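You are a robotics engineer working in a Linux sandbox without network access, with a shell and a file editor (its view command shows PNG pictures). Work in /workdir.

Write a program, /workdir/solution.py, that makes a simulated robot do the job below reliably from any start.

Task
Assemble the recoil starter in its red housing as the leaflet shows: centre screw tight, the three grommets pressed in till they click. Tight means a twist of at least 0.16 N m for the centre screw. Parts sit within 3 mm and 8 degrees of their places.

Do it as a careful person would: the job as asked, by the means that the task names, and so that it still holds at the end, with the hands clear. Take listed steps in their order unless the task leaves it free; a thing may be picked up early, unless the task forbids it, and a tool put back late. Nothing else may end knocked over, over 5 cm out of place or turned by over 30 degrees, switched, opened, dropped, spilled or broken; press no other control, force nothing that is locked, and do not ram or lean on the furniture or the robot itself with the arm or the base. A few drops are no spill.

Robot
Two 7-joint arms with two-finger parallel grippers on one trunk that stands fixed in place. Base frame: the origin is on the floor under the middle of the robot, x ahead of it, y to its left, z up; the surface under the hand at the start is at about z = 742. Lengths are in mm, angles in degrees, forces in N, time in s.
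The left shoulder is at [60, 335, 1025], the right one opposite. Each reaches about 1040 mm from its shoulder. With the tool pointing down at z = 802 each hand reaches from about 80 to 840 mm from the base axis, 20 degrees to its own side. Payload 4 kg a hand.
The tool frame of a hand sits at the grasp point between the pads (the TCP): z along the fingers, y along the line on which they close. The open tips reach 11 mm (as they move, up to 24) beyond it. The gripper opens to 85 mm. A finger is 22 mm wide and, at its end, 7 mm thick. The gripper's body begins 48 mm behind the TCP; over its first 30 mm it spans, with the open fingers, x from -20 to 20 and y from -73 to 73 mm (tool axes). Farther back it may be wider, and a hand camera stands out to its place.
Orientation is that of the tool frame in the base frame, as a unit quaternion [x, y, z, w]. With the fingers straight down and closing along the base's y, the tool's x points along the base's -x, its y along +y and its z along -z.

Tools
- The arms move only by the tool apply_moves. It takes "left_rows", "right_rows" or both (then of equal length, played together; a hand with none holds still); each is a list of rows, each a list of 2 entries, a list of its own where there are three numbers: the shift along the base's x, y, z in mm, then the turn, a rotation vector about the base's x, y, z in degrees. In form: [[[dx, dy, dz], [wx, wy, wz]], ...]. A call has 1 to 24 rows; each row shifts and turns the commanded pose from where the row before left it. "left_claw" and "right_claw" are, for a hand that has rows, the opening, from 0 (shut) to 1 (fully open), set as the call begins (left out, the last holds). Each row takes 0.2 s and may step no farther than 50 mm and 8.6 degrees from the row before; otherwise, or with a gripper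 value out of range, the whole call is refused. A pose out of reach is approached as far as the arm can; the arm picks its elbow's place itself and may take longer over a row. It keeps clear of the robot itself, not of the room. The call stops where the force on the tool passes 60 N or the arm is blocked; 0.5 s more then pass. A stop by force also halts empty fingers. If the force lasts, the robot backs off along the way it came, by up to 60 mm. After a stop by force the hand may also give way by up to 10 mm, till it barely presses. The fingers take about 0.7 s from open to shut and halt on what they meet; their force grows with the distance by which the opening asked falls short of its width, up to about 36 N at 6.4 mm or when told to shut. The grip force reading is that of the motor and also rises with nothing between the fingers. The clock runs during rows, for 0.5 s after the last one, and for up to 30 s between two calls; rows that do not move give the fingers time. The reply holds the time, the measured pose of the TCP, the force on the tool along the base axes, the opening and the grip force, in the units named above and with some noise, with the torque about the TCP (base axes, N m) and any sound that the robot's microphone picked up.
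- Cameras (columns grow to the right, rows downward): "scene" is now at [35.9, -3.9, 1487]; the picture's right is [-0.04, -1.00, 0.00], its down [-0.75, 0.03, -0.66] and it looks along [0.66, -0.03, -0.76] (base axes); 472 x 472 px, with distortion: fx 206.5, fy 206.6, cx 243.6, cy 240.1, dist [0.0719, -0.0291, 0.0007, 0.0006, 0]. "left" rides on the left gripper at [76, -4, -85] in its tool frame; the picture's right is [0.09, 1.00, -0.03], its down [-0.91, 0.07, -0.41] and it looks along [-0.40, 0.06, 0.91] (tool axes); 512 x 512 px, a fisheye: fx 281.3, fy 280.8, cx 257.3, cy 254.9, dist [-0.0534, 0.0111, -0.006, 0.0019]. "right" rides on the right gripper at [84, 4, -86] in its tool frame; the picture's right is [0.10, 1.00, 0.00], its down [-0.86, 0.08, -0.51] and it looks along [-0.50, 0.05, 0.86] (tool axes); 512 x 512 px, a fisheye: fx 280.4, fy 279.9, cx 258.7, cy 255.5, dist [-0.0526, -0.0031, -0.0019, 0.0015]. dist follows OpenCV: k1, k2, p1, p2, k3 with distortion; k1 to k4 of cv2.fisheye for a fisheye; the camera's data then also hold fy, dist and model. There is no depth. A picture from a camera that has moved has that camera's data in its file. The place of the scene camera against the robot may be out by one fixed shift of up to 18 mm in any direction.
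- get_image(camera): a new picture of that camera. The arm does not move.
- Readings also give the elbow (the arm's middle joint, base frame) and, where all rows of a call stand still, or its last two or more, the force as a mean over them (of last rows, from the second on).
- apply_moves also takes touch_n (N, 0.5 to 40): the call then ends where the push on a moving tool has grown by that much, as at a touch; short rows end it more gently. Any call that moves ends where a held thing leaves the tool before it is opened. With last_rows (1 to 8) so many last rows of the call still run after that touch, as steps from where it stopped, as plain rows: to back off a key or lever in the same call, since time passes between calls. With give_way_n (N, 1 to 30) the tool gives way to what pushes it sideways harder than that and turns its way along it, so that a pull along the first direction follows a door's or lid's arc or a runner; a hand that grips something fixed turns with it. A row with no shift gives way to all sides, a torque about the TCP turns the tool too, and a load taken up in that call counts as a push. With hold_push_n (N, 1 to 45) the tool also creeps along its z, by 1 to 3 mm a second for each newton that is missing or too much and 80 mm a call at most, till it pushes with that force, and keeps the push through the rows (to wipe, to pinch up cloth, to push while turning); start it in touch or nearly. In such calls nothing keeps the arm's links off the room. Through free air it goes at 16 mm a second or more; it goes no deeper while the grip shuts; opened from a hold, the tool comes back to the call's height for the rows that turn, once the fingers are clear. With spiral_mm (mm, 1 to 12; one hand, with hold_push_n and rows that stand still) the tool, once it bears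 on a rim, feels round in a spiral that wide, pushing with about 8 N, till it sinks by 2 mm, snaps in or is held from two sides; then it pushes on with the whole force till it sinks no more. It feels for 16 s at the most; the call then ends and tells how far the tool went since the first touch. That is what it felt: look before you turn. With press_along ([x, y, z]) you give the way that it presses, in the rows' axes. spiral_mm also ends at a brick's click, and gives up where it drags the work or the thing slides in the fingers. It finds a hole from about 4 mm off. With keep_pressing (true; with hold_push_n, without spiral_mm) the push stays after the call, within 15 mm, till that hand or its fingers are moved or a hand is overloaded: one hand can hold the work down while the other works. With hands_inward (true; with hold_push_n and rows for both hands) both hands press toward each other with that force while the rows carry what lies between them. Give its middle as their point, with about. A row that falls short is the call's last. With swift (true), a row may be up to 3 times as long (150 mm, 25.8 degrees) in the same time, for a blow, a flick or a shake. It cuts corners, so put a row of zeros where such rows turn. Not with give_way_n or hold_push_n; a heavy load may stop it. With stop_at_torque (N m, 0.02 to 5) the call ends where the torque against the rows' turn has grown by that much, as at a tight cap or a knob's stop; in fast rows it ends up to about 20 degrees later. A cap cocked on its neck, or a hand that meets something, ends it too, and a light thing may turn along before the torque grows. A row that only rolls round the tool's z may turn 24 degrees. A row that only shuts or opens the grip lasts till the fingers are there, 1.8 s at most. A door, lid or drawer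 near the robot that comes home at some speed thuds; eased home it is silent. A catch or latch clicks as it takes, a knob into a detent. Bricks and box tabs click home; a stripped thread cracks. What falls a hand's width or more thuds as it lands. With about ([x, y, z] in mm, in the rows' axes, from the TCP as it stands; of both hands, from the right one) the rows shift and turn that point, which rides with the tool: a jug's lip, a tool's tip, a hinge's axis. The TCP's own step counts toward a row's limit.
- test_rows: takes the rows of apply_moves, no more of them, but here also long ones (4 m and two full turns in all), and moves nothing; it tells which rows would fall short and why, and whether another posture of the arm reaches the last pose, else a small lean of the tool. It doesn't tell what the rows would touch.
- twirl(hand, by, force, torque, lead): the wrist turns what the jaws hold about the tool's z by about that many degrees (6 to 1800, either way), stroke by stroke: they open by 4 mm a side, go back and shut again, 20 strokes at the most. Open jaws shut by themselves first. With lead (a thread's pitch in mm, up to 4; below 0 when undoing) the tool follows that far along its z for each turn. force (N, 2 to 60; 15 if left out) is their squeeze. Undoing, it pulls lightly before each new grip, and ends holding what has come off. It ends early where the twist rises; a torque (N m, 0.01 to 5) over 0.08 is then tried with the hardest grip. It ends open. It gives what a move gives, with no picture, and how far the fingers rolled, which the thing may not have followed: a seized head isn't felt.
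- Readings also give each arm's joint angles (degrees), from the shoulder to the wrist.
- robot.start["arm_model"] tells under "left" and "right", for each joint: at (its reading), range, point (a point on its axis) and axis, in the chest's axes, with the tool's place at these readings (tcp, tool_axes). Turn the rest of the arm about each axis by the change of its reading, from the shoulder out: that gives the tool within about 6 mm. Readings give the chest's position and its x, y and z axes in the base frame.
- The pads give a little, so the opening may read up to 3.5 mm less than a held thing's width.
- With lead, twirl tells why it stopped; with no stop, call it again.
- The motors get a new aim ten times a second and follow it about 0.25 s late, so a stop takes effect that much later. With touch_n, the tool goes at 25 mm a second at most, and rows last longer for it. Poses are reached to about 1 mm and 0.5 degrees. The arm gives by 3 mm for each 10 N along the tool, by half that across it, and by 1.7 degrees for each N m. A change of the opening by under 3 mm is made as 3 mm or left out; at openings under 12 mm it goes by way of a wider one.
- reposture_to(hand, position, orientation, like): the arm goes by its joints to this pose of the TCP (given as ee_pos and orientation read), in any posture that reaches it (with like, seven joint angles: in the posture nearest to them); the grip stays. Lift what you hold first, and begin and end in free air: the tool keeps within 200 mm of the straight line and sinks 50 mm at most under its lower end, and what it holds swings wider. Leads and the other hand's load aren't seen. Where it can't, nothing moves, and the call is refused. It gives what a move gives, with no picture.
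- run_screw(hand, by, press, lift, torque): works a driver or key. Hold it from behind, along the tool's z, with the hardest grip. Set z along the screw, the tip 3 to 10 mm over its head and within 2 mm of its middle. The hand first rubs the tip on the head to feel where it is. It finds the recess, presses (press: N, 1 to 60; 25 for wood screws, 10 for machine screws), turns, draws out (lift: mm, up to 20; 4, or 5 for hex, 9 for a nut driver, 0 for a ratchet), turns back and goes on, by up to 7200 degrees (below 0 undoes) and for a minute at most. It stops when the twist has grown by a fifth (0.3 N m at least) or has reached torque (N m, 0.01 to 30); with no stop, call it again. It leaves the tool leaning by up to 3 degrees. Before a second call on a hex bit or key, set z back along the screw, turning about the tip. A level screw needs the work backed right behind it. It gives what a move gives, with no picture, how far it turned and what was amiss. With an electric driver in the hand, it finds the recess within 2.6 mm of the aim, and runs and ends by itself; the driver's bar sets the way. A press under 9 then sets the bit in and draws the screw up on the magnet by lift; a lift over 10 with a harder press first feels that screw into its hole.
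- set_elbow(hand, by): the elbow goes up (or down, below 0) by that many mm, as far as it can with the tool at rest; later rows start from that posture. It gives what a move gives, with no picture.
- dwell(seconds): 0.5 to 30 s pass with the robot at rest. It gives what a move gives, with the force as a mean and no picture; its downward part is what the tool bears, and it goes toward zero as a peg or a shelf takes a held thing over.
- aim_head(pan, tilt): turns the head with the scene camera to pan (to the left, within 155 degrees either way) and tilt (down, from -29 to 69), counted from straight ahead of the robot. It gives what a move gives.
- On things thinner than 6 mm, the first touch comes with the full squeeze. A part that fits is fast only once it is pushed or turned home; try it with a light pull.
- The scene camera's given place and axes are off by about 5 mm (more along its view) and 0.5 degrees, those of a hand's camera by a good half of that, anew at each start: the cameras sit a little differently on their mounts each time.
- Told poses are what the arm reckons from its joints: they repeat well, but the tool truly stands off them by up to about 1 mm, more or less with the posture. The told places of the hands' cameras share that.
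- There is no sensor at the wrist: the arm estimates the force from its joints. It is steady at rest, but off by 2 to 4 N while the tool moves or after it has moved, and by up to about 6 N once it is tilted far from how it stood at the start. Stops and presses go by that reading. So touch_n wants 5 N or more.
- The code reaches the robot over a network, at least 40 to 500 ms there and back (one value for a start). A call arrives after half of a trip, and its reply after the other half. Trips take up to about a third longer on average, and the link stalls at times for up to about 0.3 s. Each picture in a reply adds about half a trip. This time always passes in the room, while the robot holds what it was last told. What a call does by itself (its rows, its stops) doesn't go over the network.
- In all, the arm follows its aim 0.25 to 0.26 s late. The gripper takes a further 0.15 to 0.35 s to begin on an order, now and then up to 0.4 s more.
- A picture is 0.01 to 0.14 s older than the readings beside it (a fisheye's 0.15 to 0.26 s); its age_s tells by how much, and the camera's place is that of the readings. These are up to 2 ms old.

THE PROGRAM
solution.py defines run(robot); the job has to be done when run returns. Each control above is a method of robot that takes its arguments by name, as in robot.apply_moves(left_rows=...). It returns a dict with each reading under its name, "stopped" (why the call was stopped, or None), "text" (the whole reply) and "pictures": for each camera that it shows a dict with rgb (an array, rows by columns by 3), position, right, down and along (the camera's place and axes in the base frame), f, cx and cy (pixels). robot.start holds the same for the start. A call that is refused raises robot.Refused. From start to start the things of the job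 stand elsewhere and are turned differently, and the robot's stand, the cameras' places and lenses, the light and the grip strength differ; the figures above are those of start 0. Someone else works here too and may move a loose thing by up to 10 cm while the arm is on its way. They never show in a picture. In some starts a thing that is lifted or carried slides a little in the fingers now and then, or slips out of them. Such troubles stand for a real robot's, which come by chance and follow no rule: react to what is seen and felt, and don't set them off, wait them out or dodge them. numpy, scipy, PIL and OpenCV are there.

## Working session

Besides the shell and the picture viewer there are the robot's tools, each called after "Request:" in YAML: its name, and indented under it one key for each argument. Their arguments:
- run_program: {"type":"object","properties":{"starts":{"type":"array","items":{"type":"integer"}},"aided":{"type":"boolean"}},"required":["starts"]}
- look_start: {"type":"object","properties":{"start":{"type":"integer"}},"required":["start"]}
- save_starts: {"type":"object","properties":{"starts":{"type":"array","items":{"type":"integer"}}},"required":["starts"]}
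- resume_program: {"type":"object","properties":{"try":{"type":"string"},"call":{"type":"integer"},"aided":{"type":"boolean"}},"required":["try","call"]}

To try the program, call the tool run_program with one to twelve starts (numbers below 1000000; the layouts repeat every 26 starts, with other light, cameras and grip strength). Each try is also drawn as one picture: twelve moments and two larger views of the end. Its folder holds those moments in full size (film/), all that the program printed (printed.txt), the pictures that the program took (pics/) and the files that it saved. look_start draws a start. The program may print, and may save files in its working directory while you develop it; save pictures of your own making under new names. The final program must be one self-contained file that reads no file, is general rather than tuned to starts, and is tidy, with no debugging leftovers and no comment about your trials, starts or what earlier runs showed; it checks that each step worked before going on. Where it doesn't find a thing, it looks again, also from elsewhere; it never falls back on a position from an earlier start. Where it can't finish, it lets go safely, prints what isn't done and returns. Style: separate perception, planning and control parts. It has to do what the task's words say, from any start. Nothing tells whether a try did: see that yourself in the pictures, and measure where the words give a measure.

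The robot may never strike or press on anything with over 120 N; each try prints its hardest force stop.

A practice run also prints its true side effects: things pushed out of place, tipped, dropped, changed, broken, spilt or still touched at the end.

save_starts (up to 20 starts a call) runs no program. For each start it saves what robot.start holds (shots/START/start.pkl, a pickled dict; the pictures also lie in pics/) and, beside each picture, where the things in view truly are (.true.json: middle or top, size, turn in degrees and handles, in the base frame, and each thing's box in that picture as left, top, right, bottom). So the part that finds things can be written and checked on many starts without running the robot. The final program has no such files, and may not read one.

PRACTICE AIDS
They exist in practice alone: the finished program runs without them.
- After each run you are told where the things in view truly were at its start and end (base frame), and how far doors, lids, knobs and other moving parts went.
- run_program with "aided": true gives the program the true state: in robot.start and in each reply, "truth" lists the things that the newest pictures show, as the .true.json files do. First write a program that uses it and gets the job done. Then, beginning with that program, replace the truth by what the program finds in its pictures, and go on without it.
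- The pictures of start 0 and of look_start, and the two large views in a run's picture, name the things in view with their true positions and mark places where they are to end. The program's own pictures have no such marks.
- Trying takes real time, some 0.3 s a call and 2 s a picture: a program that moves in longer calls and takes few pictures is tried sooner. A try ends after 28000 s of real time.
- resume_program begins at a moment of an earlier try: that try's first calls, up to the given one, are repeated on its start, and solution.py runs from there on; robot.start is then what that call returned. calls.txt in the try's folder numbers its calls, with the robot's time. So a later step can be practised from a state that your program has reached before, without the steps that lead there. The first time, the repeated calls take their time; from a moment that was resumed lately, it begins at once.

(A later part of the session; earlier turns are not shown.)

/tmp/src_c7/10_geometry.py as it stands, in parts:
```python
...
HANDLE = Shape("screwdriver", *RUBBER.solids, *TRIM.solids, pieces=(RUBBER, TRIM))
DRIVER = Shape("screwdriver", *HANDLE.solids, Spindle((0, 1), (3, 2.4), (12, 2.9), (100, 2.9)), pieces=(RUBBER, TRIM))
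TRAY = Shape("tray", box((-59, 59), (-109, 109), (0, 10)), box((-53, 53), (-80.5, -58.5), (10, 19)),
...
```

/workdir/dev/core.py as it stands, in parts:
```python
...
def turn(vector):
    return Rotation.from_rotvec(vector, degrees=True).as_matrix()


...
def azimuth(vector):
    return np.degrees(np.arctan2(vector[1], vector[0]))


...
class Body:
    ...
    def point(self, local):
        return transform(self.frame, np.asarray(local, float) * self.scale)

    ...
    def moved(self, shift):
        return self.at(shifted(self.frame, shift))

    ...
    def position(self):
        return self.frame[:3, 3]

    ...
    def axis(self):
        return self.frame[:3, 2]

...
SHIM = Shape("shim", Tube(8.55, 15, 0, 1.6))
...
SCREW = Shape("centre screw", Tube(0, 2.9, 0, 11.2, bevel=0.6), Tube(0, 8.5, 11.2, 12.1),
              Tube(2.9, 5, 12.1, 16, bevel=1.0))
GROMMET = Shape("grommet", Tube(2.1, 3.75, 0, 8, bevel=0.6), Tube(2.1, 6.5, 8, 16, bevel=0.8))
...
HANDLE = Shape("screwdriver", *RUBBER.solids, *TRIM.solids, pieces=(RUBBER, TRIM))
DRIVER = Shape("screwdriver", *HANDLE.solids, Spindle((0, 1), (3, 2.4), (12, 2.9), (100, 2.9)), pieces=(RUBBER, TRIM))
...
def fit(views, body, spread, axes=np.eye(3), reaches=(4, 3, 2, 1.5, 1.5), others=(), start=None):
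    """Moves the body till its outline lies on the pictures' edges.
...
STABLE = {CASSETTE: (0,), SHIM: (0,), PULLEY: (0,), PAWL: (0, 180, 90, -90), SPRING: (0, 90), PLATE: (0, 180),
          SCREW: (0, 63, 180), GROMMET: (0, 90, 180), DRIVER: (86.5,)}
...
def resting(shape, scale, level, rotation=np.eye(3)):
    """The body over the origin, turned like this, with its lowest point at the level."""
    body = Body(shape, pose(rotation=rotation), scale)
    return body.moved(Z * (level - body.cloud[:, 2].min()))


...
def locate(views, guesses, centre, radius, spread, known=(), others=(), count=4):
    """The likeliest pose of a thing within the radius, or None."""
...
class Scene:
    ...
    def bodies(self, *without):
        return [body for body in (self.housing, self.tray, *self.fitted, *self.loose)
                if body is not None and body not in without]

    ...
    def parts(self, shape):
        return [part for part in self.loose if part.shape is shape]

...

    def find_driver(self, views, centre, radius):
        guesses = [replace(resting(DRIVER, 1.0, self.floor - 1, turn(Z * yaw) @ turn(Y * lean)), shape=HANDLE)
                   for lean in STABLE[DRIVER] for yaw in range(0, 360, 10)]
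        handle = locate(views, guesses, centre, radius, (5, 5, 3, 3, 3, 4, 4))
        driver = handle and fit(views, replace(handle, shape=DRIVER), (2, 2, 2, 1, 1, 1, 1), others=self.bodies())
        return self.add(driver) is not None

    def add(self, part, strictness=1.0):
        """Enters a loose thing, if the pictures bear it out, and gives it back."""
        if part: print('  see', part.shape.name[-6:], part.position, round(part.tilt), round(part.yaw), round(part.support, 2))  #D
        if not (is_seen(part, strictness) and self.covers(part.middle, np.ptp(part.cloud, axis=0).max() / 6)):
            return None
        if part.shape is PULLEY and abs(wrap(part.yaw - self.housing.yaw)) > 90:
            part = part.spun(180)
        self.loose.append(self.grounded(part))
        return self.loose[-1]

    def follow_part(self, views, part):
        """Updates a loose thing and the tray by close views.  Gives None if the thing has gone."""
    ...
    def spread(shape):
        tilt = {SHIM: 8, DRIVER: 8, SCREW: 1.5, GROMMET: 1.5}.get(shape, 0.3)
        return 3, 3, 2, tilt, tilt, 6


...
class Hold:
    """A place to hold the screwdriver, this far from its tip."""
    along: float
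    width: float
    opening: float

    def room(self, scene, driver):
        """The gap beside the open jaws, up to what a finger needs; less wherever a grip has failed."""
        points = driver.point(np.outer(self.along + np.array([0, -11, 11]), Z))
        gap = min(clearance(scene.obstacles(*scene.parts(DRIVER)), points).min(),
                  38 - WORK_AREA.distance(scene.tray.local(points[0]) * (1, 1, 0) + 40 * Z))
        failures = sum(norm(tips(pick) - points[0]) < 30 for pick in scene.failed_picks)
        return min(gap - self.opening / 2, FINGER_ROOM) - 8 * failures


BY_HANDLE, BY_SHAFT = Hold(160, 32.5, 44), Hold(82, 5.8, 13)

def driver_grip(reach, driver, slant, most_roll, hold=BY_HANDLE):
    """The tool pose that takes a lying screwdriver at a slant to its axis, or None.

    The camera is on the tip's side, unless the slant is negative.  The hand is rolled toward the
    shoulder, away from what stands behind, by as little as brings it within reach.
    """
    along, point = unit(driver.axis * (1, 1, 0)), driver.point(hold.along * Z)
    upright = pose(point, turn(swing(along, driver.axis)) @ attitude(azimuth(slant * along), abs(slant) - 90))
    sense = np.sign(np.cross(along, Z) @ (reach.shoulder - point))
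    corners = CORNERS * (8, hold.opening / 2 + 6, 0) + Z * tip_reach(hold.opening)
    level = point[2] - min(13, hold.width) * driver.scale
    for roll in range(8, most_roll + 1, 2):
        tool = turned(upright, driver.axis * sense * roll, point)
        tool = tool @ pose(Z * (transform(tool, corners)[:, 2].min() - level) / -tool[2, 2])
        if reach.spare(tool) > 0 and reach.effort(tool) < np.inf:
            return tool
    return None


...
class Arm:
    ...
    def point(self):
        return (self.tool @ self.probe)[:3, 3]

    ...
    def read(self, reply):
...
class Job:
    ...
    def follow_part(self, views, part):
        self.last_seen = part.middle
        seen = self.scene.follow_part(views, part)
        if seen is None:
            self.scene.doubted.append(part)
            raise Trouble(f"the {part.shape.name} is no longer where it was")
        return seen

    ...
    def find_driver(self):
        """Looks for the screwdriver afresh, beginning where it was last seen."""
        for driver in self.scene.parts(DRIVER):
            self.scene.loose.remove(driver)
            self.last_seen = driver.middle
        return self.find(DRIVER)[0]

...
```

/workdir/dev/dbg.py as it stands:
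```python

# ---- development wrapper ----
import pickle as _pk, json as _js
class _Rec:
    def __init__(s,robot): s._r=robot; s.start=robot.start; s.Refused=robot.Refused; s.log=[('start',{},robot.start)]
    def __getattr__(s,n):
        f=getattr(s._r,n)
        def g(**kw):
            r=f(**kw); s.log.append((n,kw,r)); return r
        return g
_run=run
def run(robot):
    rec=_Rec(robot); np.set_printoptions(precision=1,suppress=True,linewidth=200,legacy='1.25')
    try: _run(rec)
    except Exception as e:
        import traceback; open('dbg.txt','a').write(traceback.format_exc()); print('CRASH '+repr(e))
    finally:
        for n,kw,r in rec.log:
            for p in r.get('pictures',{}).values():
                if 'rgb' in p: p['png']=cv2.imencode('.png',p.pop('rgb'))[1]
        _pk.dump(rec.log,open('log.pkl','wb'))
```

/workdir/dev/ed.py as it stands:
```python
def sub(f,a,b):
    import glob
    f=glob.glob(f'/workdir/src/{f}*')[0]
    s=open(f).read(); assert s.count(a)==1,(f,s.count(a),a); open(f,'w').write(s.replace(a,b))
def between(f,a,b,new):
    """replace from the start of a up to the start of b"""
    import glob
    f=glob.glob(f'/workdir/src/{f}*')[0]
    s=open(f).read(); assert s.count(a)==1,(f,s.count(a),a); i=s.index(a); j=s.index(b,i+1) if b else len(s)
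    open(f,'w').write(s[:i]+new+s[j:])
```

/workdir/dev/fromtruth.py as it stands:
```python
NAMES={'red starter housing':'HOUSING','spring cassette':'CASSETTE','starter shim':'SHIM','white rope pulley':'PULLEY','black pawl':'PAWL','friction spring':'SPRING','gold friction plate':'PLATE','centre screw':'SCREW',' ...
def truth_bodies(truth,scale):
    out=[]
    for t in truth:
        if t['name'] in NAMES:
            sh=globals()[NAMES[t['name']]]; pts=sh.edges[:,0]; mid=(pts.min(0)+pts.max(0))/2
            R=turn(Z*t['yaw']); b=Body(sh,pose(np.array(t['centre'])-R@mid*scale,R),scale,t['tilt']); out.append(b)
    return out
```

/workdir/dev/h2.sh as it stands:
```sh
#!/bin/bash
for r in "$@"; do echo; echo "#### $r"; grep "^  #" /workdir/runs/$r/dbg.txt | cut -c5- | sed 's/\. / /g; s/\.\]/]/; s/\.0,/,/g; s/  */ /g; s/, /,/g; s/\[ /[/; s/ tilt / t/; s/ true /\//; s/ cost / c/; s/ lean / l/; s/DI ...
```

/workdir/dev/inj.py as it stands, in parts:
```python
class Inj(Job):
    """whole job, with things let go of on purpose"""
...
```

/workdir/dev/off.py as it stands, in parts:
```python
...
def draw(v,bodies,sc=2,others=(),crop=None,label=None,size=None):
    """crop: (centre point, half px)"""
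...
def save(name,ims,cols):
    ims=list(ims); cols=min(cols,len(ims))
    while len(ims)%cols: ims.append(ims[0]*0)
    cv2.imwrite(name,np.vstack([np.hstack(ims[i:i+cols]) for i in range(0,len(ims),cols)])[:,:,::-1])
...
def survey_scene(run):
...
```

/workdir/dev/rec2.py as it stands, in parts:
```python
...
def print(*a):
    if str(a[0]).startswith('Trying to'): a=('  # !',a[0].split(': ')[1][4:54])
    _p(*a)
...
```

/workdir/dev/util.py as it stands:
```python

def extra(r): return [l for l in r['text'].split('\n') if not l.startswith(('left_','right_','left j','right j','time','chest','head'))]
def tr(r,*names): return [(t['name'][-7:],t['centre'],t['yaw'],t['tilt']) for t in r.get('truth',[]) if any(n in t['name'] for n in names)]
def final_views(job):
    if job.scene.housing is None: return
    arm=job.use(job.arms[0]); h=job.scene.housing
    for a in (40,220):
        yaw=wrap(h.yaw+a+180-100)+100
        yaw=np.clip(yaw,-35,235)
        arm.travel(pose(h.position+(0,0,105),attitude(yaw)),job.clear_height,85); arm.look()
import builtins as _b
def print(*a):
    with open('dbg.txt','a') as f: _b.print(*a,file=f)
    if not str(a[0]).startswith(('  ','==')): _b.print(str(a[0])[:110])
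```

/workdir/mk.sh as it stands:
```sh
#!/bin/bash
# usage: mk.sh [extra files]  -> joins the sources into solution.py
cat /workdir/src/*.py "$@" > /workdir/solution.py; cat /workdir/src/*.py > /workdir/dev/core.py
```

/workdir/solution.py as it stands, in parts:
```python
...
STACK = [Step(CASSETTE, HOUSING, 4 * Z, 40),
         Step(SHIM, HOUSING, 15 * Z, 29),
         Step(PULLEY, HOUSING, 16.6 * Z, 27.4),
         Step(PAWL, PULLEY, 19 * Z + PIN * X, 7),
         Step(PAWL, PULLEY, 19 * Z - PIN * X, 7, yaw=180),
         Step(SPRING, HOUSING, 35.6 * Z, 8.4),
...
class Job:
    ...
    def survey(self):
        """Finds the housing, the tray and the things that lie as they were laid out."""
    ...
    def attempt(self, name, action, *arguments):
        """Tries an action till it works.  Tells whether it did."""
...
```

```bash
cd /workdir && cat src/20_vision.py
```

```text
# =============================================================================
# Perception: cameras, and fitting shapes to the edges in their pictures
# =============================================================================

MARGIN = 32

# The colours that a thing can show: ranges of log(red / green), log(red / blue) and brightness.
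TONES = {
    "housing": ((0.25, 3), (0.22, 3), (30, 256)),
    "tray": ((-0.1, 0.55), (0.24, 1.3), (50, 256)),
    "spring cassette": ((-0.3, 0.3), (-0.4, 0.45), (0, 200)),
    "shim": ((-0.2, 0.5), (-0.1, 3), (70, 256)),
    "rope pulley": ((-0.2, 0.2), (-0.3, 0.4), (150, 256)),
    "pawl": ((-0.3, 0.3), (-0.4, 0.45), (0, 140)),
    "friction spring": ((-0.3, 0.35), (-0.4, 0.5), (30, 256)),
    "friction plate": ((-0.2, 0.3), (-0.05, 1.2), (40, 256)),
    "centre screw": ((-0.3, 0.25), (-0.4, 0.38), (50, 256)),
    "rubber": ((-0.3, 0.3), (-0.4, 0.45), (0, 150)),
    "trim": ((0.22, 1.2), (0.55, 3), (60, 256)),
    "grommet": ((-0.3, 0.3), (-0.4, 0.45), (0, 140)),
}


def windows(padded, pixels, reach):
    """The square patches of a padded picture round these pixels."""
    columns, rows = (np.round(pixels).astype(int) + MARGIN - reach).T
    return sliding_window_view(padded, (2 * reach + 1,) * 2)[rows, columns]


class View:
    """One fisheye picture with the pose of its camera and of the hand that carries it."""

    def __init__(self, picture, camera, tool, width):
        self.rgb = picture["rgb"]
        self.focal = np.array([picture["f"], picture.get("fy", picture["f"])])
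        self.centre = np.array([picture["cx"], picture["cy"]])
        self.distortion = np.append(np.asarray(picture["dist"], float)[3::-1], 1)
        self.camera, self.tool, self.width = camera, tool, width
        self.hand = Body(hand_shape(round(width * 2) / 2), tool)
        self.held, self.masks = [], {}

    @property
    def eye(self):
        return self.camera[:3, 3]

    @cached_property
    def smooth(self):
        return cv2.GaussianBlur(self.rgb.astype(np.float32), (0, 0), 0.6)

    def project(self, points):
        local = (points - self.eye) @ self.camera[:3, :3]
        radius = norm(local[..., :2], axis=-1) + 1e-9
        angle = np.minimum(np.arctan2(radius, local[..., 2]), 1.5)
        bent = angle * np.polyval(self.distortion, angle ** 2)
        return local[..., :2] * (bent / radius)[..., None] * self.focal + self.centre

    def rays(self, flat):
        angle = bent = norm(flat, axis=-1, keepdims=True)
        for _ in range(8):
            angle = bent / np.polyval(self.distortion, angle ** 2)
        return np.concatenate([unit(flat) * np.sin(angle), np.cos(angle)], -1)

    def on_plane(self, pixels, height):
        """Where the rays through these pixels meet a level plane."""
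        rays = self.rays((pixels - self.centre) / self.focal) @ self.camera[:3, :3].T
        return self.eye + rays * (height - self.eye[2]) / rays[..., 2:]

    def inside(self, pixels):
        size = np.array(self.rgb.shape[1::-1])
        return (((pixels > 5) & (pixels < size - 6)).all(-1)
                & (norm(pixels - size / 2, axis=-1) < 0.53 * size[0]))

    def sees(self, points, others=()):
        seen = self.inside(self.project(points))
        rays = unit(self.eye - points)
        for other in (self.hand, *self.held, *others):
            size = np.hypot(other.shape.radius, other.shape.height) * other.scale
            if other is self.hand or (norm(np.cross(other.middle - points, rays), axis=1) < size).any():
                lifted = points + (0 if other is self.hand else 2) * rays
                seen &= ~other.shape.hides(other.local(lifted), other.local(self.eye))
        return seen

    def outline(self, body, others=()):
        """The body's visible edge samples: points, pixels and normals in the picture."""
        local, tangents = body.outline(self.eye)
        points = body.point(local)
        if not isinstance(body.shape, Pads):
            seen = self.sees(points, others)
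            points, tangents = points[seen], tangents[seen]
        pixels = self.project(points)
        along = unit(self.project(points + 0.1 * tangents @ body.frame[:3, :3].T) - pixels)
        return points, pixels, along[:, ::-1] * (1, -1)

    def colours(self, pixels):
        grid = np.asarray(pixels, np.float32).reshape(len(pixels), -1, 2)
        values = cv2.remap(self.smooth, grid, None, cv2.INTER_CUBIC, borderMode=cv2.BORDER_REPLICATE)
        return values.reshape(*np.shape(pixels)[:-1], 3)

    def nearest_edges(self, pixels, normals, reach):
        """For each sample, the offset along its normal to the likeliest edge, and a weight."""
        steps = np.arange(-reach - 1, reach + 1.01, 0.5)
        lines = pixels[:, None] + normals[:, None] * steps[:, None]
        along = (normals[:, ::-1] * (1, -1))[:, None]
        profile = sum(self.colours(lines + k * along) for k in (-1, 0, 1)) / 3
        slope = norm(profile[:, 2:] - profile[:, :-2], axis=2)
        before, middle, after = slope[:, :-2], slope[:, 1:-1], slope[:, 2:]
        steps = steps[2:-2]
        merit = ((middle >= before) & (middle > after)) * np.sqrt(middle) * np.exp(-(steps / reach) ** 2)
        pick = np.arange(len(pixels)), merit.argmax(1)
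        fine = 0.25 * (before - after)[pick] / np.minimum((before - 2 * middle + after)[pick], -1e-6)
        weight = np.clip((middle[pick] - 3) / 10, 0, 1) * (merit[pick] > 0)
        return np.where(weight > 0, steps[pick[1]] + fine, 0), weight

    @cached_property
    def edge_directions(self):
        """A padded complex picture: twice the gradient's angle, with its strength up to 1."""
        soft = cv2.GaussianBlur(np.log(self.rgb.astype(np.float32) + 25), (0, 0), 1.0)
        gradient = (cv2.Sobel(soft, -1, 1, 0) + 1j * cv2.Sobel(soft, -1, 0, 1)) / 8
        field = (gradient ** 2).sum(2) / ((abs(gradient) ** 2).sum(2) + 0.05 ** 2)
        return np.pad(field.astype(np.complex64), MARGIN)

    @cached_property
    def tones(self):
        soft = np.pad(self.smooth, ((MARGIN, MARGIN), (MARGIN, MARGIN), (0, 0)))
        red, green, blue = np.moveaxis(np.log(soft + 15), 2, 0)
        return np.stack([red - green, red - blue, soft.max(2)], 2)

    def tinted(self, body, reach=0, others=()):
        """The share of the body that shows its own colours, for each shift of up to reach pixels."""
        share = 1.0
        for piece in body.shape.pieces:
            if piece.name not in self.masks:
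                self.masks[piece.name] = cv2.inRange(self.tones, *np.transpose(TONES[piece.name])) > 0
            points = body.point(piece.filling)
            pixels = self.project(points[self.sees(points, others)])
            share = share * windows(self.masks[piece.name], pixels, reach).sum(0) / max(len(pixels), 1)
        return share

    def match(self, body, reach, others=()):
        """How well the body's outline and colour match, for each shift of up to reach pixels."""
        _, pixels, normals = self.outline(body, others)
        if len(pixels) < 12:
            return np.zeros((2 * reach + 1,) * 2)
        keep = np.linspace(0, len(pixels) - 1, min(len(pixels), 200 if reach > 4 else 2000)).astype(int)
        weights = ((normals[keep] @ (1, -1j)) ** 2).astype(np.complex64)
        shown = np.sqrt(len(pixels) / len(body.outline(self.eye)[0]))
        agreement = np.tensordot(weights, windows(self.edge_directions, pixels[keep], reach), 1).real / len(keep)
        return agreement * shown * (0.2 + 0.8 * self.tinted(body, reach, others))


class Overhead(View):
    """A view redrawn as a plain camera would see it that looks straight down from the same eye.

    The edges of the known things are blanked out, and so are long lines along or across a given heading.
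    """

    def __init__(self, view, focal, known, heading=None):
        self.camera, self.masks, half = pose(view.eye, turn(Z * (heading or 0)) @ turn(180 * X)), {}, int(1.4 * focal)
        self.focal, self.centre = np.full(2, focal), np.full(2, half)
        pixels = np.stack(np.meshgrid(*[np.arange(2 * half)] * 2), -1)
        soft = cv2.GaussianBlur(view.rgb, (0, 0), 0.35 * view.focal[0] / focal)
        self.rgb = cv2.remap(soft, view.project(self.on_plane(pixels, 0)).astype(np.float32), None, cv2.INTER_LINEAR)
        blank = np.zeros(self.edge_directions.shape, np.uint8)
        for body in (*known, *view.held):
            cv2.fillConvexPoly(blank, cv2.convexHull(np.round(self.project(body.cloud)).astype(np.int32) + MARGIN), 1)
        self.edge_directions[cv2.dilate(blank, None, iterations=2) > 0] = 0
        for sign, line in () if heading is None else ((1, (45, 1)), (-1, (1, 45))):
            strength = np.maximum(sign * self.edge_directions.real, 0)
            self.edge_directions -= sign * cv2.morphologyEx(strength, cv2.MORPH_OPEN, np.ones(line))

    def sees(self, points, others=()):
        return self.inside(self.project(points))

    def project(self, points):
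        local = (points - self.eye) @ self.camera[:3, :3]
        return local[..., :2] / np.maximum(local[..., 2:], 1) * self.focal + self.centre

    def rays(self, flat):
        return np.concatenate([flat, np.ones_like(flat[..., :1])], -1)


def edge_hits(view, body, others):
    """How surely each visible sample of the body's outline lies on an edge, and the samples' normals."""
    _, pixels, normals = view.outline(body, others)
    if len(pixels) < 8:
        return np.zeros(0), np.zeros((0, 2))
    offset, weight = view.nearest_edges(pixels, normals, 1.5)
    aligned = windows(view.edge_directions, pixels, 0).ravel() * (normals @ (1, -1j)) ** 2
    return weight * (abs(offset) < 1) * (abs(np.angle(aligned)) < 0.9), normals


def support(views, body, others=()):
    """The share of the body's visible outline that lies on edges, lessened if the colours are wrong."""
    total = count = shown = 0
    for view in views:
        hits, _ = edge_hits(view, body, others)
        if len(hits):
            total += min(1.0, 0.3 + np.mean(view.tinted(body, 0, others))) * hits.sum()
            count += len(hits)
            shown = max(shown, len(hits) / len(body.outline(view.eye)[0]))
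    return total / max(count, 1) * min(1, shown / 0.35)


def evenness(views, body, others):
    """Near 1 if edges of all directions bear the body out, near 0 if it only lies along a seam or a shadow."""
    hits, normals = map(np.concatenate, zip(*(edge_hits(view, body, others) for view in views)))
    weights = (normals @ bearing(np.arange(0, 180, 10))[:, :2].T) ** 4
    return (hits @ weights / (weights.sum(0) + 1)).min() * len(hits) / (hits.sum() + 1)


def fit(views, body, spread, axes=np.eye(3), reaches=(4, 3, 2, 1.5, 1.5), others=(), start=None):
    """Moves the body till its outline lies on the pictures' edges.

    spread tells how far the body may be off: along and about the three axes, and in
    percent of its scale.  A zero holds that freedom fixed.
    """
    spread = np.append(spread, np.zeros(7 - len(spread)))
    basis = np.eye(7)
    basis[:3, :3] = basis[3:6, 3:6] = axes
    basis = (basis * spread)[:, spread > 0]
    prior, body = body, start or body
    for reach in reaches:
        middle, slopes, offsets, weights = body.middle, [], [], []
        for view in views:
            points, pixels, normals = view.outline(body, others)
            if len(points) < 8:
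                continue
            pull = np.stack([((view.project(points + 0.1 * e) - pixels) * normals).sum(1) * 10
                             for e in (X, Y, Z)], 1)
            lever = points - middle
            slopes.append(np.column_stack([pull, np.radians(np.cross(lever, pull)), (lever * pull).sum(1) / 100]))
            offset, weight = view.nearest_edges(pixels, normals, reach)
            offsets.append(offset)
            weights.append(weight)
        if not slopes:
            return replace(body, support=0.0)
        slopes, offsets, weights = np.concatenate(slopes) @ basis, np.concatenate(offsets), np.concatenate(weights)
        drift = np.linalg.pinv(basis) @ np.r_[middle - prior.middle, turn_vector(body.frame @ inv(prior.frame)),
                                              100 * np.log(body.scale / prior.scale)]
        step = np.zeros(len(drift))
        for _ in range(5):
            trust = weights / (1 + ((offsets - slopes @ step) / (0.3 * reach)) ** 2)
            step = np.linalg.solve(slopes.T * trust @ slopes + np.eye(len(step)), slopes.T @ (trust * offsets) - drift)
        step = basis @ step
        growth, rotation = np.exp(step[6] / 100), turn(step[3:6])
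        position = middle + step[:3] + growth * rotation @ (body.position - middle)
        body = Body(body.shape, pose(position, rotation @ body.frame[:3, :3]), body.scale * growth)
    return replace(body, support=support(views, body, others))


def slide(view, body, reach, others=()):
    """Slides the body, at its height, to the best match within reach pixels."""
    scores = view.match(body, reach, others)
    row, column = np.unravel_index(scores.argmax(), scores.shape)
    middle = body.middle
    target = view.on_plane(view.project(middle) + (column - reach, row - reach), middle[2])
    return replace(body.moved(target - middle), support=scores.max()) if scores.any() else replace(body, support=0.0)


def distinct(bodies, distance, count):
    """The best supported bodies that lie apart from each other."""
    kept = []
    for body in sorted(bodies, key=lambda b: -b.support):
        if len(kept) < count and all(body.apart(other) > distance for other in kept):
            kept.append(body)
    return kept


def search(view, guesses, centre, radius, grain, known=(), heading=None):
    """Slides each guess over the disc round the centre, in steps of grain mm, and lists its best places."""
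    reach, found = 26, []
    overhead = Overhead(view, (view.eye[2] - centre[2]) / grain, known, heading)
    count = int(np.ceil(radius / ((reach - 2) * grain)))
    steps = (np.arange(count) - (count - 1) / 2) * 2 * (reach - 2) * grain
    for x, y in product(steps, steps):
        spot = centre + (x, y, 0)
        if np.hypot(x, y) < radius + reach * grain and overhead.sees(spot):
            for guess in guesses:
                found.append(slide(overhead, guess.moved((spot - guess.middle) * (1, 1, 0)), reach))
    return [body for body in found if norm((body.middle - centre)[:2]) < radius]


def triangulate(views, body, reach, spread, others=()):
    """Moves the body to where the lines of sight through its best match in each view meet."""
    stiffness, pull = np.diag(0.2 / np.square(spread[:3])), np.zeros(3)
    for view in views:
        pixels = int(np.clip(reach * view.focal[0] / norm(body.middle - view.eye), 3, MARGIN - 2))
        seen = slide(view, body, pixels, others)
        ray = unit(seen.middle - view.eye)
        across = (np.eye(3) - np.outer(ray, ray)) * min(1, max(seen.support, 0) / 0.4) ** 4
        stiffness, pull = stiffness + across, pull + across @ (seen.middle - body.middle)
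    return body.moved(np.linalg.solve(stiffness, pull))


def pad_error(views):
    """The shift and turn, in the tool frame, by which the told camera sees its own pads displaced."""
    errors, weights = [], []
    for view in views:
        pads = Body(Pads(view.width), view.tool)
        ray = unit(pads.position - view.eye)
        starts = [slide(view, pads.moved(depth * ray), 22) for depth in np.arange(-10, 10.1, 1.0)]
        seen = fit([view], pads, (4, 4, 4, 0.3, 0.3, 0.3), start=max(starts, key=lambda b: b.support),
                   reaches=(3, 2, 1.5, 1.5, 1.5))
        error = inv(view.tool) @ seen.frame
        errors.append(np.r_[error[:3, 3], turn_vector(error)])
        weights.append(seen.support ** 6 + 1e-9)
    error = np.average(errors, 0, weights)
    return pose(error[:3], turn(error[3:]))
```

```bash
cd /workdir && cat > dev/dv.py <<'EOF'
from off import *
import core
run=sys.argv[1]; a=int(sys.argv[2])
sc,V,log,marks=survey_scene(run)
ks=[k for k in V if k>=a][:5]; print(ks)
sc.find_driver([V[k] for k in ks[:3]],np.array([780,0,750.]),280); d=sc.parts(DRIVER)[0]; print('floor',sc.floor,d.scale, d.point(160*Z))
vs=[V[k] for k in ks[3:]]
e=sc.follow_part(vs,d)
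ims=[draw(V[k],[d]+([e] if e else []),crop=(d.point(120*Z),150),size=480) for k in ks[2:]]
save('/tmp/a.png',ims,3)
EOF
./py dev/dv.py 041_start26 221
```

```text
[223, 225, 227, 229, 231]
  see driver [ 771.38 -144.29  745.91] 86 69 0.59
floor 742.8015364613028 1.040696040084579 [833.1    9.93 758.4 ]
  see driver [ 770.14 -142.61  754.82] 89 81 0.49
```

View /tmp/a.png

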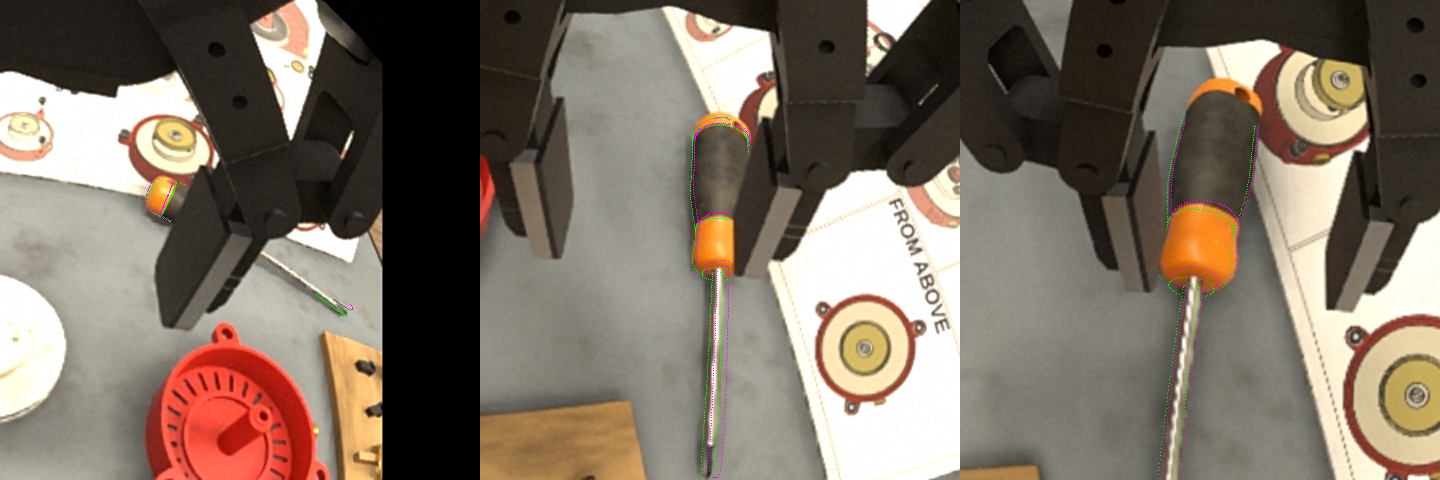

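```bash
cd /workdir && cat > /tmp/e1.py <<'EOF'
from ed import *
sub('25','{SHIM: 8, DRIVER: 8, SCREW','{SHIM: 8, DRIVER: 0.1, SCREW')
sub('30','''    """A place to hold the screwdriver, this far from its tip."""
    along: float
    width: float
    opening: float
''','''    """A place to hold the screwdriver, this far from its tip.  The fingertips go depth mm below the handle's axis."""
    along: float
    width: float
    opening: float
    depth: float
''')
sub('30','Hold(160, 32.5, 44), Hold(82, 5.8, 13)','Hold(160, 32.5, 44, 13), Hold(82, 5.8, 13, 14.5)')
sub('30','level = point[2] - min(13, hold.width) * driver.scale','level = driver.point(160 * Z)[2] - hold.depth * driver.scale')
EOF
./py /tmp/e1.py; ./mk.sh dev/util.py dev/dbg.py; cat > dev/dv2.py <<'EOF'
from off import *
import core,re
for run in sys.argv[1:]:
    sc,V,log,marks=survey_scene(run); core.print=lambda *a:None
    txt=open(f'/workdir/runs/{run}/dbg.txt').read()
    for a in map(int,re.findall(r'# (\d+) driver',txt)):
        pre=[k for k in V if k<a][-3:]; post=[k for k in V if k>=a][:2]
        if len(post)<2: continue
        sc.loose=[b for b in sc.loose if b.shape is not DRIVER]
        if not sc.find_driver([V[k] for k in pre],np.array([780,0,750.]),280): print(a,'none'); continue
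        d=sc.parts(DRIVER)[0]; e=sc.follow_part([V[k] for k in post],d)
        f=lambda b:(round(b.point(160*Z)[2]-sc.floor,1),round(b.position[2]-sc.floor,1),round(b.support,2))
        print(run,a,round(d.scale,3),*f(d),'|',*(f(e) if e else ()), e and (e.point(160*Z)-d.point(160*Z)).round(1))
EOF
./py dev/dv2.py 041_start26 041_start28
```

```text
041_start26 29 1.028 15.7 8.0 0.62 | 16.0 7.2 0.68 [3.2 0.7 0.2]
041_start26 54 1.041 15.5 4.4 0.71 | 15.5 4.5 0.65 [ 0.6  0.8 -0. ]
041_start26 74 1.041 15.5 4.3 0.71 | 16.7 6.0 0.6 [-0.5  0.2  1.2]
041_start26 99 1.039 15.4 4.5 0.74 | 15.4 4.6 0.49 [ 0.5  1.  -0. ]
041_start26 119 1.042 16.4 11.2 0.74 | 16.4 11.4 0.54 [1.  0.6 0. ]
041_start26 143 1.036 16.5 1.0 0.7 | 9.6 -5.5 0.42 [ 0.6  1.3 -6.9]
041_start26 165 1.029 17.6 1.0 0.72 | 13.7 -3.1 0.35 [ 3.2  5.4 -3.9]
041_start26 182 1.029 17.8 1.0 0.75 | 17.6 1.0 0.49 [ 2.1  3.6 -0.2]
041_start26 206 1.028 17.3 2.0 0.71 | 8.4 -6.7 0.57 [ 1.7 -0.9 -8.9]
041_start26 228 1.041 15.6 4.0 0.59 | 17.2 5.7 0.49 [1.1 0.6 1.6]
041_start26 249 1.033 15.5 4.9 0.62 | 16.9 6.0 0.6 [2.  0.2 1.4]
041_start28 29 0.988 14.9 3.6 0.65 | 14.9 3.5 0.71 [-0.3 -1.   0. ]
041_start28 53 0.997 12.4 -5.8 0.68 | 9.9 -8.3 0.42 [ 3.6  3.6 -2.6]
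041_start28 78 0.988 15.0 3.2 0.66 | 15.0 3.0 0.66 [-0.9 -0.3  0. ]
041_start28 100 0.973 15.1 9.1 0.58 | 15.3 9.4 0.58 [-0.2 -0.5  0.2]
041_start28 123 0.983 17.4 1.0 0.67 | 17.9 1.5 0.74 [ 0.4 -0.1  0.5]
```

```bash
cd /workdir && cat > /tmp/e1.py <<'EOF'
from ed import *
between('25','    def find_driver(','    def add(','''    def find_driver(self, views, centre, radius):
        """Enters the screwdriver as lying on the bench, unless it is clearly seen with its tip on something."""
        def lying(yaw, scale):
            return resting(DRIVER, scale, self.floor - 1, turn(Z * yaw) @ turn(Y * STABLE[DRIVER][0]))

        guesses = [replace(lying(yaw, 1.0), shape=HANDLE) for yaw in range(0, 360, 10)]
        handle = locate(views, guesses, centre, radius, (5, 5, 3, 3, 3, 4, 4))
        if handle is None:
            return False
        free = fit(views, replace(handle, shape=DRIVER), (2, 2, 2, 1, 1, 1, 1), others=self.bodies())
        flat = lying(azimuth(free.axis), free.scale)
        flat = flat.moved((free.point(150 * Z) - flat.point(150 * Z)) * (1, 1, 0))
        flat = fit(views, flat, (3, 3, 0, 0, 0, 3, 1), others=self.bodies())
        propped = free.position[2] > flat.position[2] + 3 and free.support > flat.support + 0.02
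        print('  driver fits', round(free.support, 2), round(flat.support, 2), round(free.position[2] - flat.position[2], 1))  #D
        return self.add(free if propped else flat) is not None

''')
sub('25','''        tilt = {SHIM: 8, DRIVER: 0.1, SCREW: 1.5, GROMMET: 1.5}.get(shape, 0.3)
        return 3, 3, 2, tilt, tilt, 6''','''        tilt = {SHIM: 8, DRIVER: 0.1, SCREW: 1.5, GROMMET: 1.5}.get(shape, 0.3)
        return 3, 3, 0.1 if shape is DRIVER else 2, tilt, tilt, 6''')
EOF
./py /tmp/e1.py; ./mk.sh dev/util.py dev/dbg.py; sed -i 's/core.print=lambda \*a:None/core.print=lambda *a:print(*a[1:],end=" : ") if "fits" in a[0] else None/' dev/dv2.py; ./py dev/dv2.py 041_start26 041_start28 | sed 's/041_start//'
```

```text
0.62 0.61 1.8 : 26 29 1.027 15.3 5.3 0.61 | 15.8 5.1 0.71 [3.6 0.8 0.5]
0.71 0.71 -0.8 : 26 54 1.04 15.5 5.4 0.71 | 15.5 5.1 0.64 [ 0.5  0.8 -0. ]
0.71 0.7 -1.5 : 26 74 1.037 15.5 5.4 0.7 | 15.8 5.5 0.62 [0.2 0.2 0.3]
0.74 0.73 -0.8 : 26 99 1.038 15.5 5.4 0.73 | 15.5 5.0 0.48 [ 0.4  1.1 -0. ]
0.74 0.64 5.7 : 26 119 1.042 16.4 11.2 0.74 | 16.4 11.8 0.54 [0.7 0.4 0.1]
0.7 0.68 -4.4 : 26 143 1.038 15.5 5.4 0.68 | 15.5 5.3 0.63 [0.7 0.7 0. ]
0.72 0.7 -3.4 : 26 165 1.04 15.5 5.4 0.7 | 15.5 5.3 0.36 [ 1.2  2.1 -0. ]
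0.75 0.72 -4.0 : 26 182 1.039 15.5 5.4 0.72 | 15.5 5.4 0.38 [1.4 2.9 0. ]
0.71 0.69 -2.2 : 26 206 1.04 15.5 5.4 0.69 | 15.5 5.5 0.61 [0.5 0.3 0. ]
0.59 0.59 -1.3 : 26 228 1.036 15.5 5.4 0.59 | 15.5 5.7 0.52 [1.5 1.4 0. ]
0.62 0.63 0.6 : 26 249 1.036 15.5 5.4 0.63 | 15.9 5.1 0.6 [1.7 0.4 0.4]
0.65 0.65 -1.6 : 28 29 0.986 14.7 5.1 0.65 | 14.7 4.7 0.67 [-0.5 -0.8 -0. ]
0.68 0.57 -10.1 : 28 53 0.983 14.7 5.1 0.57 | 14.7 5.6 0.41 [ 2.5 -0.   0.1]
0.66 0.64 -2.8 : 28 78 0.983 14.7 5.1 0.64 | 14.8 4.8 0.67 [-0.5 -0.1  0.1]
0.58 0.58 4.4 : 28 100 0.98 14.6 5.1 0.58 | 14.6 5.0 0.52 [-0.5  0.7 -0. ]
0.67 0.61 -5.7 : 28 123 0.985 14.7 5.1 0.61 | 14.9 4.8 0.7 [ 0.7 -0.6  0.2]
```

```bash
cd /workdir && ./py dev/dv.py 041_start26 176
```

```text
[177, 179, 181, 183, 185]
  driver fits 0.75 0.72 -4.0
  see driver [753.68 -75.   747.05] 86 81 0.72
floor 742.8015364613028 1.0392800888408344 [778.77  89.07 758.32]
  see driver [754.19 -71.94 748.04] 87 81 0.38
```

View /tmp/a.png

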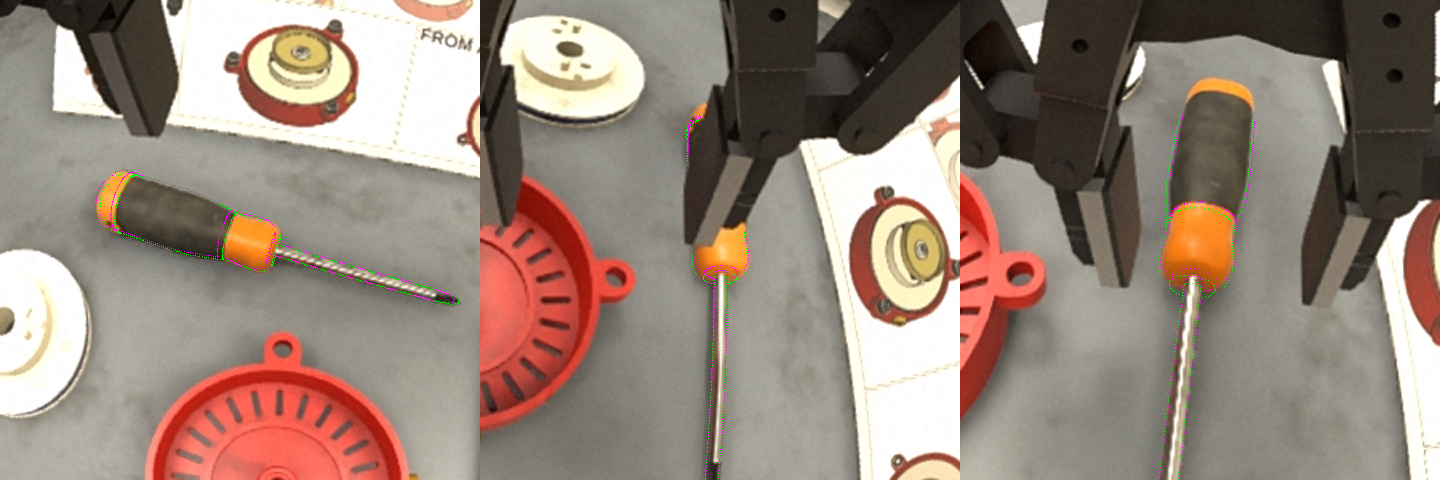

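```bash
cd /workdir && cp src/10_geometry.py /tmp/10_keep.py && sed -i 's/Spindle((0, 1), (3, 2.4), (12, 2.9), (100, 2.9))/Spindle((0, 1), (3, 2.2), (12, 2.5), (100, 2.5))/' src/10_geometry.py && ./mk.sh dev/util.py dev/dbg.py && ./py dev/dv2.py 041_start26 041_start28 | sed 's/041_start//' | awk '{print $5,$6,$2,$14}' | tr '\n' ';'
```

```text
26 29 0.6 0.68;26 54 0.62 0.5;26 74 0.7 0.64;26 99 0.72 0.45;26 119 0.66 0.51;26 143 0.67 0.49;26 165 0.71 0.37;26 182 0.71 0.53;26 206 0.72 0.56;26 228 0.58 0.53;26 249 0.61 0.55;28 29 0.65 0.68;28 53 0.59 0.39;28 78 0.63 0.69;28 100 0.58 0.57;28 123 0.64 0.74;
```

```bash
cd /workdir && cp /tmp/10_keep.py src/10_geometry.py && cat dev/inj.py dev/plan2.py; cat dev/util.py | head -30
```

```text
class Inj(Job):
    """whole job, with things let go of on purpose"""
    def tr(s,name):
        t=next((x[0] for x in ([t for t in r.get('truth',[]) if name in t['name']] for n,_,r in s.robot.log[::-1][:8]) if x),None)
        return t and (*np.round(t['centre']).astype(int).tolist(),t['yaw'],t['tilt'])
    def find_driver(s):
        d=super().find_driver(); print('  #',len(s.robot.log),'driver',d.middle.round(),round(azimuth(-d.axis)),round(d.tilt),round(float(d.support),2),'true',s.tr('driver')); return d
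    def approach(s,step,dc):
        part,g=super().approach(step,dc)
        if step.shape in s.dropped:
            kind='DRAG' if not g.width else 'TOPPLE' if g.shove is not None else 'ASIDE' if g.detour else 'DIRECT'
            print('  #',len(s.robot.log),kind,part.middle.round(),'tilt',round(part.tilt),'true',s.tr(step.shape.name),'cost',round(g.cost),'lean',*[round(angle_between(-Z,t[:3,2])) for t in (g.pick,g.place)])
        return part,g
    def insert(s,step):
        if step.shape not in s.todo: return super().insert(step)
        s.todo.remove(step.shape); s.dropped.append(step.shape); arm,sc,rng=s.arm,s.scene,s.rng
        if step.shape is SCREW and s.dropped.count(SCREW)==1 and TOPPLE:
            spot=max((sc.tray.point((rng.uniform(-35,25),rng.uniform(-30,70),10)) for _ in range(5)),key=lambda p:clearance([b for b in sc.bodies() if b is not sc.tray],p+12*Z)+3*clearance([sc.tray],p+12*Z))
            t=turned(arm.aim,17*arm.aim[:3,1],tips(arm.aim)); t=shifted(t,spot+1.5*Z-(t@arm.load.frame)[:3,3])
            arm.travel(t,s.clear_height); s.last_seen=arm.held.middle; arm.release(45); arm.rise(40)
        else:
            a,b=raised(arm.aim,s.clear_height),raised(s.grasp.place,s.clear_height); m=second_viewpoint(arm.reach,b)
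            way=arm.reach.path(a,m,8)+arm.reach.path(m,b,5); f=rng.uniform(0.15,1); print('  # drop',step.shape.name,round(f,2))
            arm.travel(way[int(f*len(way))],s.clear_height)
            s.last_seen=arm.held.middle; arm.release(arm.width+12)
        s.failures=-1; raise Dropped('let go on purpose')
    def set_tip(s,peck):
        if DRIVER not in s.todo: return super().set_tip(peck)
        s.todo.remove(DRIVER); arm,sc=s.arm,s.scene
        head=sc.housing.point(75*Z); first,_=driving_sweep(arm.reach,arm.load,head)
        way=arm.reach.path(raised(arm.aim,s.clear_height),driving_pose(arm.load,head,first-70),10); f=s.rng.uniform(0,1)
        arm.rise(70,rest=1) if DRIVER in s.todo else arm.travel(way[int(len(way)*f)],s.clear_height); print('  # drop at',round(f,2))
        s.last_seen=arm.held.middle; arm.load=None; arm.wait(8,60); arm.rise(40)
        s.failures=-1; raise Dropped('let go on purpose')
_p=print
def print(*a):
    if str(a[0]).startswith('Trying to'):
        if 'purpose' in a[0]: return
        a=('  # !',a[0].split(': ')[1][4:54])
    _p(*a)
def run(robot):
    j=Inj(robot); j.robot=robot; j.todo=list(TODO); j.dropped=[]; j.rng=np.random.default_rng(int(robot.start['left_ee_pos'][0]*10)+SEED); j.run()
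SEED=0; TOPPLE=1; TODO=[CASSETTE]*2+[PULLEY]*2+[PLATE]*2+[SCREW,DRIVER,DRIVER]

def extra(r): return [l for l in r['text'].split('\n') if not l.startswith(('left_','right_','left j','right j','time','chest','head'))]
def tr(r,*names): return [(t['name'][-7:],t['centre'],t['yaw'],t['tilt']) for t in r.get('truth',[]) if any(n in t['name'] for n in names)]
def final_views(job):
    if job.scene.housing is None: return
    arm=job.use(job.arms[0]); h=job.scene.housing
    for a in (40,220):
        yaw=wrap(h.yaw+a+180-100)+100
        yaw=np.clip(yaw,-35,235)
        arm.travel(pose(h.position+(0,0,105),attitude(yaw)),job.clear_height,85); arm.look()
import builtins as _b
def print(*a):
    with open('dbg.txt','a') as f: _b.print(*a,file=f)
    if not str(a[0]).startswith(('  ','==')): _b.print(str(a[0])[:110])
```

```bash
cd /workdir && cat > dev/plan3.py <<'EOF'
SEED=3; TOPPLE=1; TODO=[SCREW]*5
STACK[:]=STACK[-1:]
def run(robot):
    j=Inj(robot); j.robot=robot; j.todo=list(TODO); j.dropped=[]; j.rng=np.random.default_rng(int(robot.start['left_ee_pos'][0]*10)+SEED)
    j.survey(); print('  # ->',j.attempt('fit',j.fit_part,STACK[0]))
EOF
./mk.sh dev/util.py dev/inj.py dev/plan3.py dev/dbg.py; python -m py_compile solution.py
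```

```text
(no output)
```

Request:
run_program:
  starts: [27,30]
  aided: true

```text
start 27: the program ran to its end; ended at 1263 s after 381 calls; force stops 0; side effects: none; picture: runs/042_start27/film.png
truly, at the start (base frame, mm): red starter housing middle [540.0, 53.0, 762.0], turned -114.0 degrees; spring cassette middle [534.0, 364.0, 745.0], turned -40.0 degrees; starter shim middle [590.0, -65.0, 756.0], turned -86.0 degrees; white rope pulley middle [619.0, 250.0, 752.0], turned -99.0 degrees; black pawl middle [681.0, -50.0, 753.0], turned 9.0 degrees; black pawl middle [638.0, -84.0, 753.0], turned -15.0 degrees; friction spring middle [609.0, -111.0, 753.0], turned -121.0 degrees; gold friction plate middle [489.0, 195.0, 744.0], turned -75.0 degrees; centre screw middle [676.0, -101.0, 757.0], turned -84.0 degrees; rubber grommet middle [523.0, -65.0, 758.0], turned -87.0 degrees; rubber grommet middle [509.0, -123.0, 757.0], turned -107.0 degrees; rubber grommet middle [542.0, -141.0, 757.0], turned -82.0 degrees; new filter middle [492.0, 475.0, 764.0], turned -56.0 degrees; scrap tray middle [657.0, 447.0, 755.0], turned -80.0 degrees; orange ring nut middle [619.0, -321.0, 750.0], turned -37.0 degrees; iron impeller middle [507.0, -420.0, 753.0], turned -41.0 degrees
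truly, at the end (base frame, mm): red starter housing middle [540.0, 53.0, 762.0], turned -114.0 degrees; spring cassette middle [534.0, 364.0, 745.0], turned -40.0 degrees; starter shim middle [565.0, -83.0, 750.0], turned -83.0 degrees; white rope pulley middle [619.0, 250.0, 752.0], turned -99.0 degrees; black pawl middle [681.0, -50.0, 753.0], turned 9.0 degrees; black pawl middle [638.0, -84.0, 753.0], turned -15.0 degrees; friction spring middle [609.0, -111.0, 753.0], turned -121.0 degrees; gold friction plate middle [489.0, 195.0, 744.0], turned -75.0 degrees; centre screw middle [531.0, 97.0, 748.0], turned -96.0 degrees; rubber grommet middle [523.0, -65.0, 758.0], turned -87.0 degrees; rubber grommet middle [509.0, -123.0, 757.0], turned -107.0 degrees; rubber grommet middle [542.0, -141.0, 757.0], turned -82.0 degrees; new filter middle [492.0, 475.0, 764.0], turned -56.0 degrees; iron impeller middle [507.0, -420.0, 753.0], turned -41.0 degrees; cream diffuser middle [496.0, -566.0, 765.0], turned -31.0 degrees; red neck ring middle [598.0, -401.0, 742.0]

start 30: the program ran to its end; ended at 1289 s after 406 calls; force stops 0; side effects: none; picture: runs/042_start30/film.png
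truly, at the start (base frame, mm): red starter housing middle [586.0, 28.0, 766.0], turned -100.0 degrees; spring cassette middle [462.0, 313.0, 748.0], turned -28.0 degrees; starter shim middle [617.0, -71.0, 762.0], turned -92.0 degrees; white rope pulley middle [653.0, 227.0, 756.0], turned -86.0 degrees; black pawl middle [641.0, -104.0, 757.0], turned -17.0 degrees; black pawl middle [677.0, -105.0, 757.0], turned 18.0 degrees; friction spring middle [607.0, -133.0, 757.0], turned -59.0 degrees; gold friction plate middle [499.0, 168.0, 747.0], turned -81.0 degrees; centre screw middle [701.0, -125.0, 765.0], turned -78.0 degrees; rubber grommet middle [513.0, -62.0, 761.0], turned -97.0 degrees; rubber grommet middle [519.0, -106.0, 761.0], turned -103.0 degrees; rubber grommet middle [529.0, -165.0, 762.0], turned -77.0 degrees; orange ring nut middle [567.0, -335.0, 753.0], turned -49.0 degrees
truly, at the end (base frame, mm): red starter housing middle [587.0, 29.0, 766.0], turned -100.0 degrees; spring cassette middle [462.0, 313.0, 748.0], turned -28.0 degrees; starter shim middle [617.0, -71.0, 762.0], turned -92.0 degrees; white rope pulley middle [653.0, 227.0, 756.0], turned -86.0 degrees; black pawl middle [641.0, -104.0, 757.0], turned -17.0 degrees; black pawl middle [677.0, -105.0, 757.0], turned 18.0 degrees; friction spring middle [607.0, -133.0, 757.0], turned -59.0 degrees; gold friction plate middle [499.0, 168.0, 747.0], turned -81.0 degrees; centre screw middle [579.0, 30.0, 791.0], turned 81.0 degrees; rubber grommet middle [513.0, -62.0, 761.0], turned -97.0 degrees; rubber grommet middle [519.0, -106.0, 761.0], turned -103.0 degrees; rubber grommet middle [529.0, -165.0, 762.0], turned -77.0 degrees; cross screwdriver middle [746.0, 125.0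, 758.0], turned -101.0 degrees; orange ring nut middle [567.0, -335.0, 753.0], turned -49.0 degrees; iron impeller middle [522.0, -483.0, 755.0], turned -89.0 degrees; recoil starter leaflet middle [914.0, 49.0, 879.0], turned -88.0 degrees
```

```bash
cd /workdir; ./dev/h2.sh 042_start27 042_start30 2>&1 | cut -c1-1500
```

```text
#### 042_start27
61 Dir [579 -123 757] t63/(578,-123,754,-37,63) c20 l41 23
drop screw 0.76;! screw was not found.;! screw cannot be gripped as it lies.;! screw cannot be gripped as it lies.;! screw cannot be gripped as it lies.;! screw was not found.;-> False;
#### 042_start30
57 DRAG [601 -95 760] t64/(601,-95,758,-136,63) c81 l0 0;85 DRAG [597 -97 759] t61/(596,-96,758,-139,63) c86 l0 0;111 Dir [593 -98 759] t63/(593,-98,758,-131,63) c22 l40 23
drop screw 0.43;141 ASIDE [618 28 755] t177/(618,28,755,-146,175) c130 l3 0;176 ASIDE [482 84 751] t178/None c109 l59 42;212 Dir [481 81 749] t60/(481,82,748,-168,63) c17 l38 23;! left arm does not get to its place.;! screw cannot be gripped as it lies.;256 Dir [482 82 749] t63/(481,82,748,-168,63) c21 l41 23
drop screw 0.43;287 Dir [473 120 749] t64/(473,121,748,82,63) c20 l42 23
drop screw 0.61;317 Dir [554 151 749] t65/(554,151,748,32,63) c23 l43 23
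drop screw 0.21;349 ASIDE [541 135 752] t179/(541,135,751,139,180) c103 l59 42;380 Dir [481 80 749] t66/(481,80,748,143,63) c21 l44 23;-> True;
```

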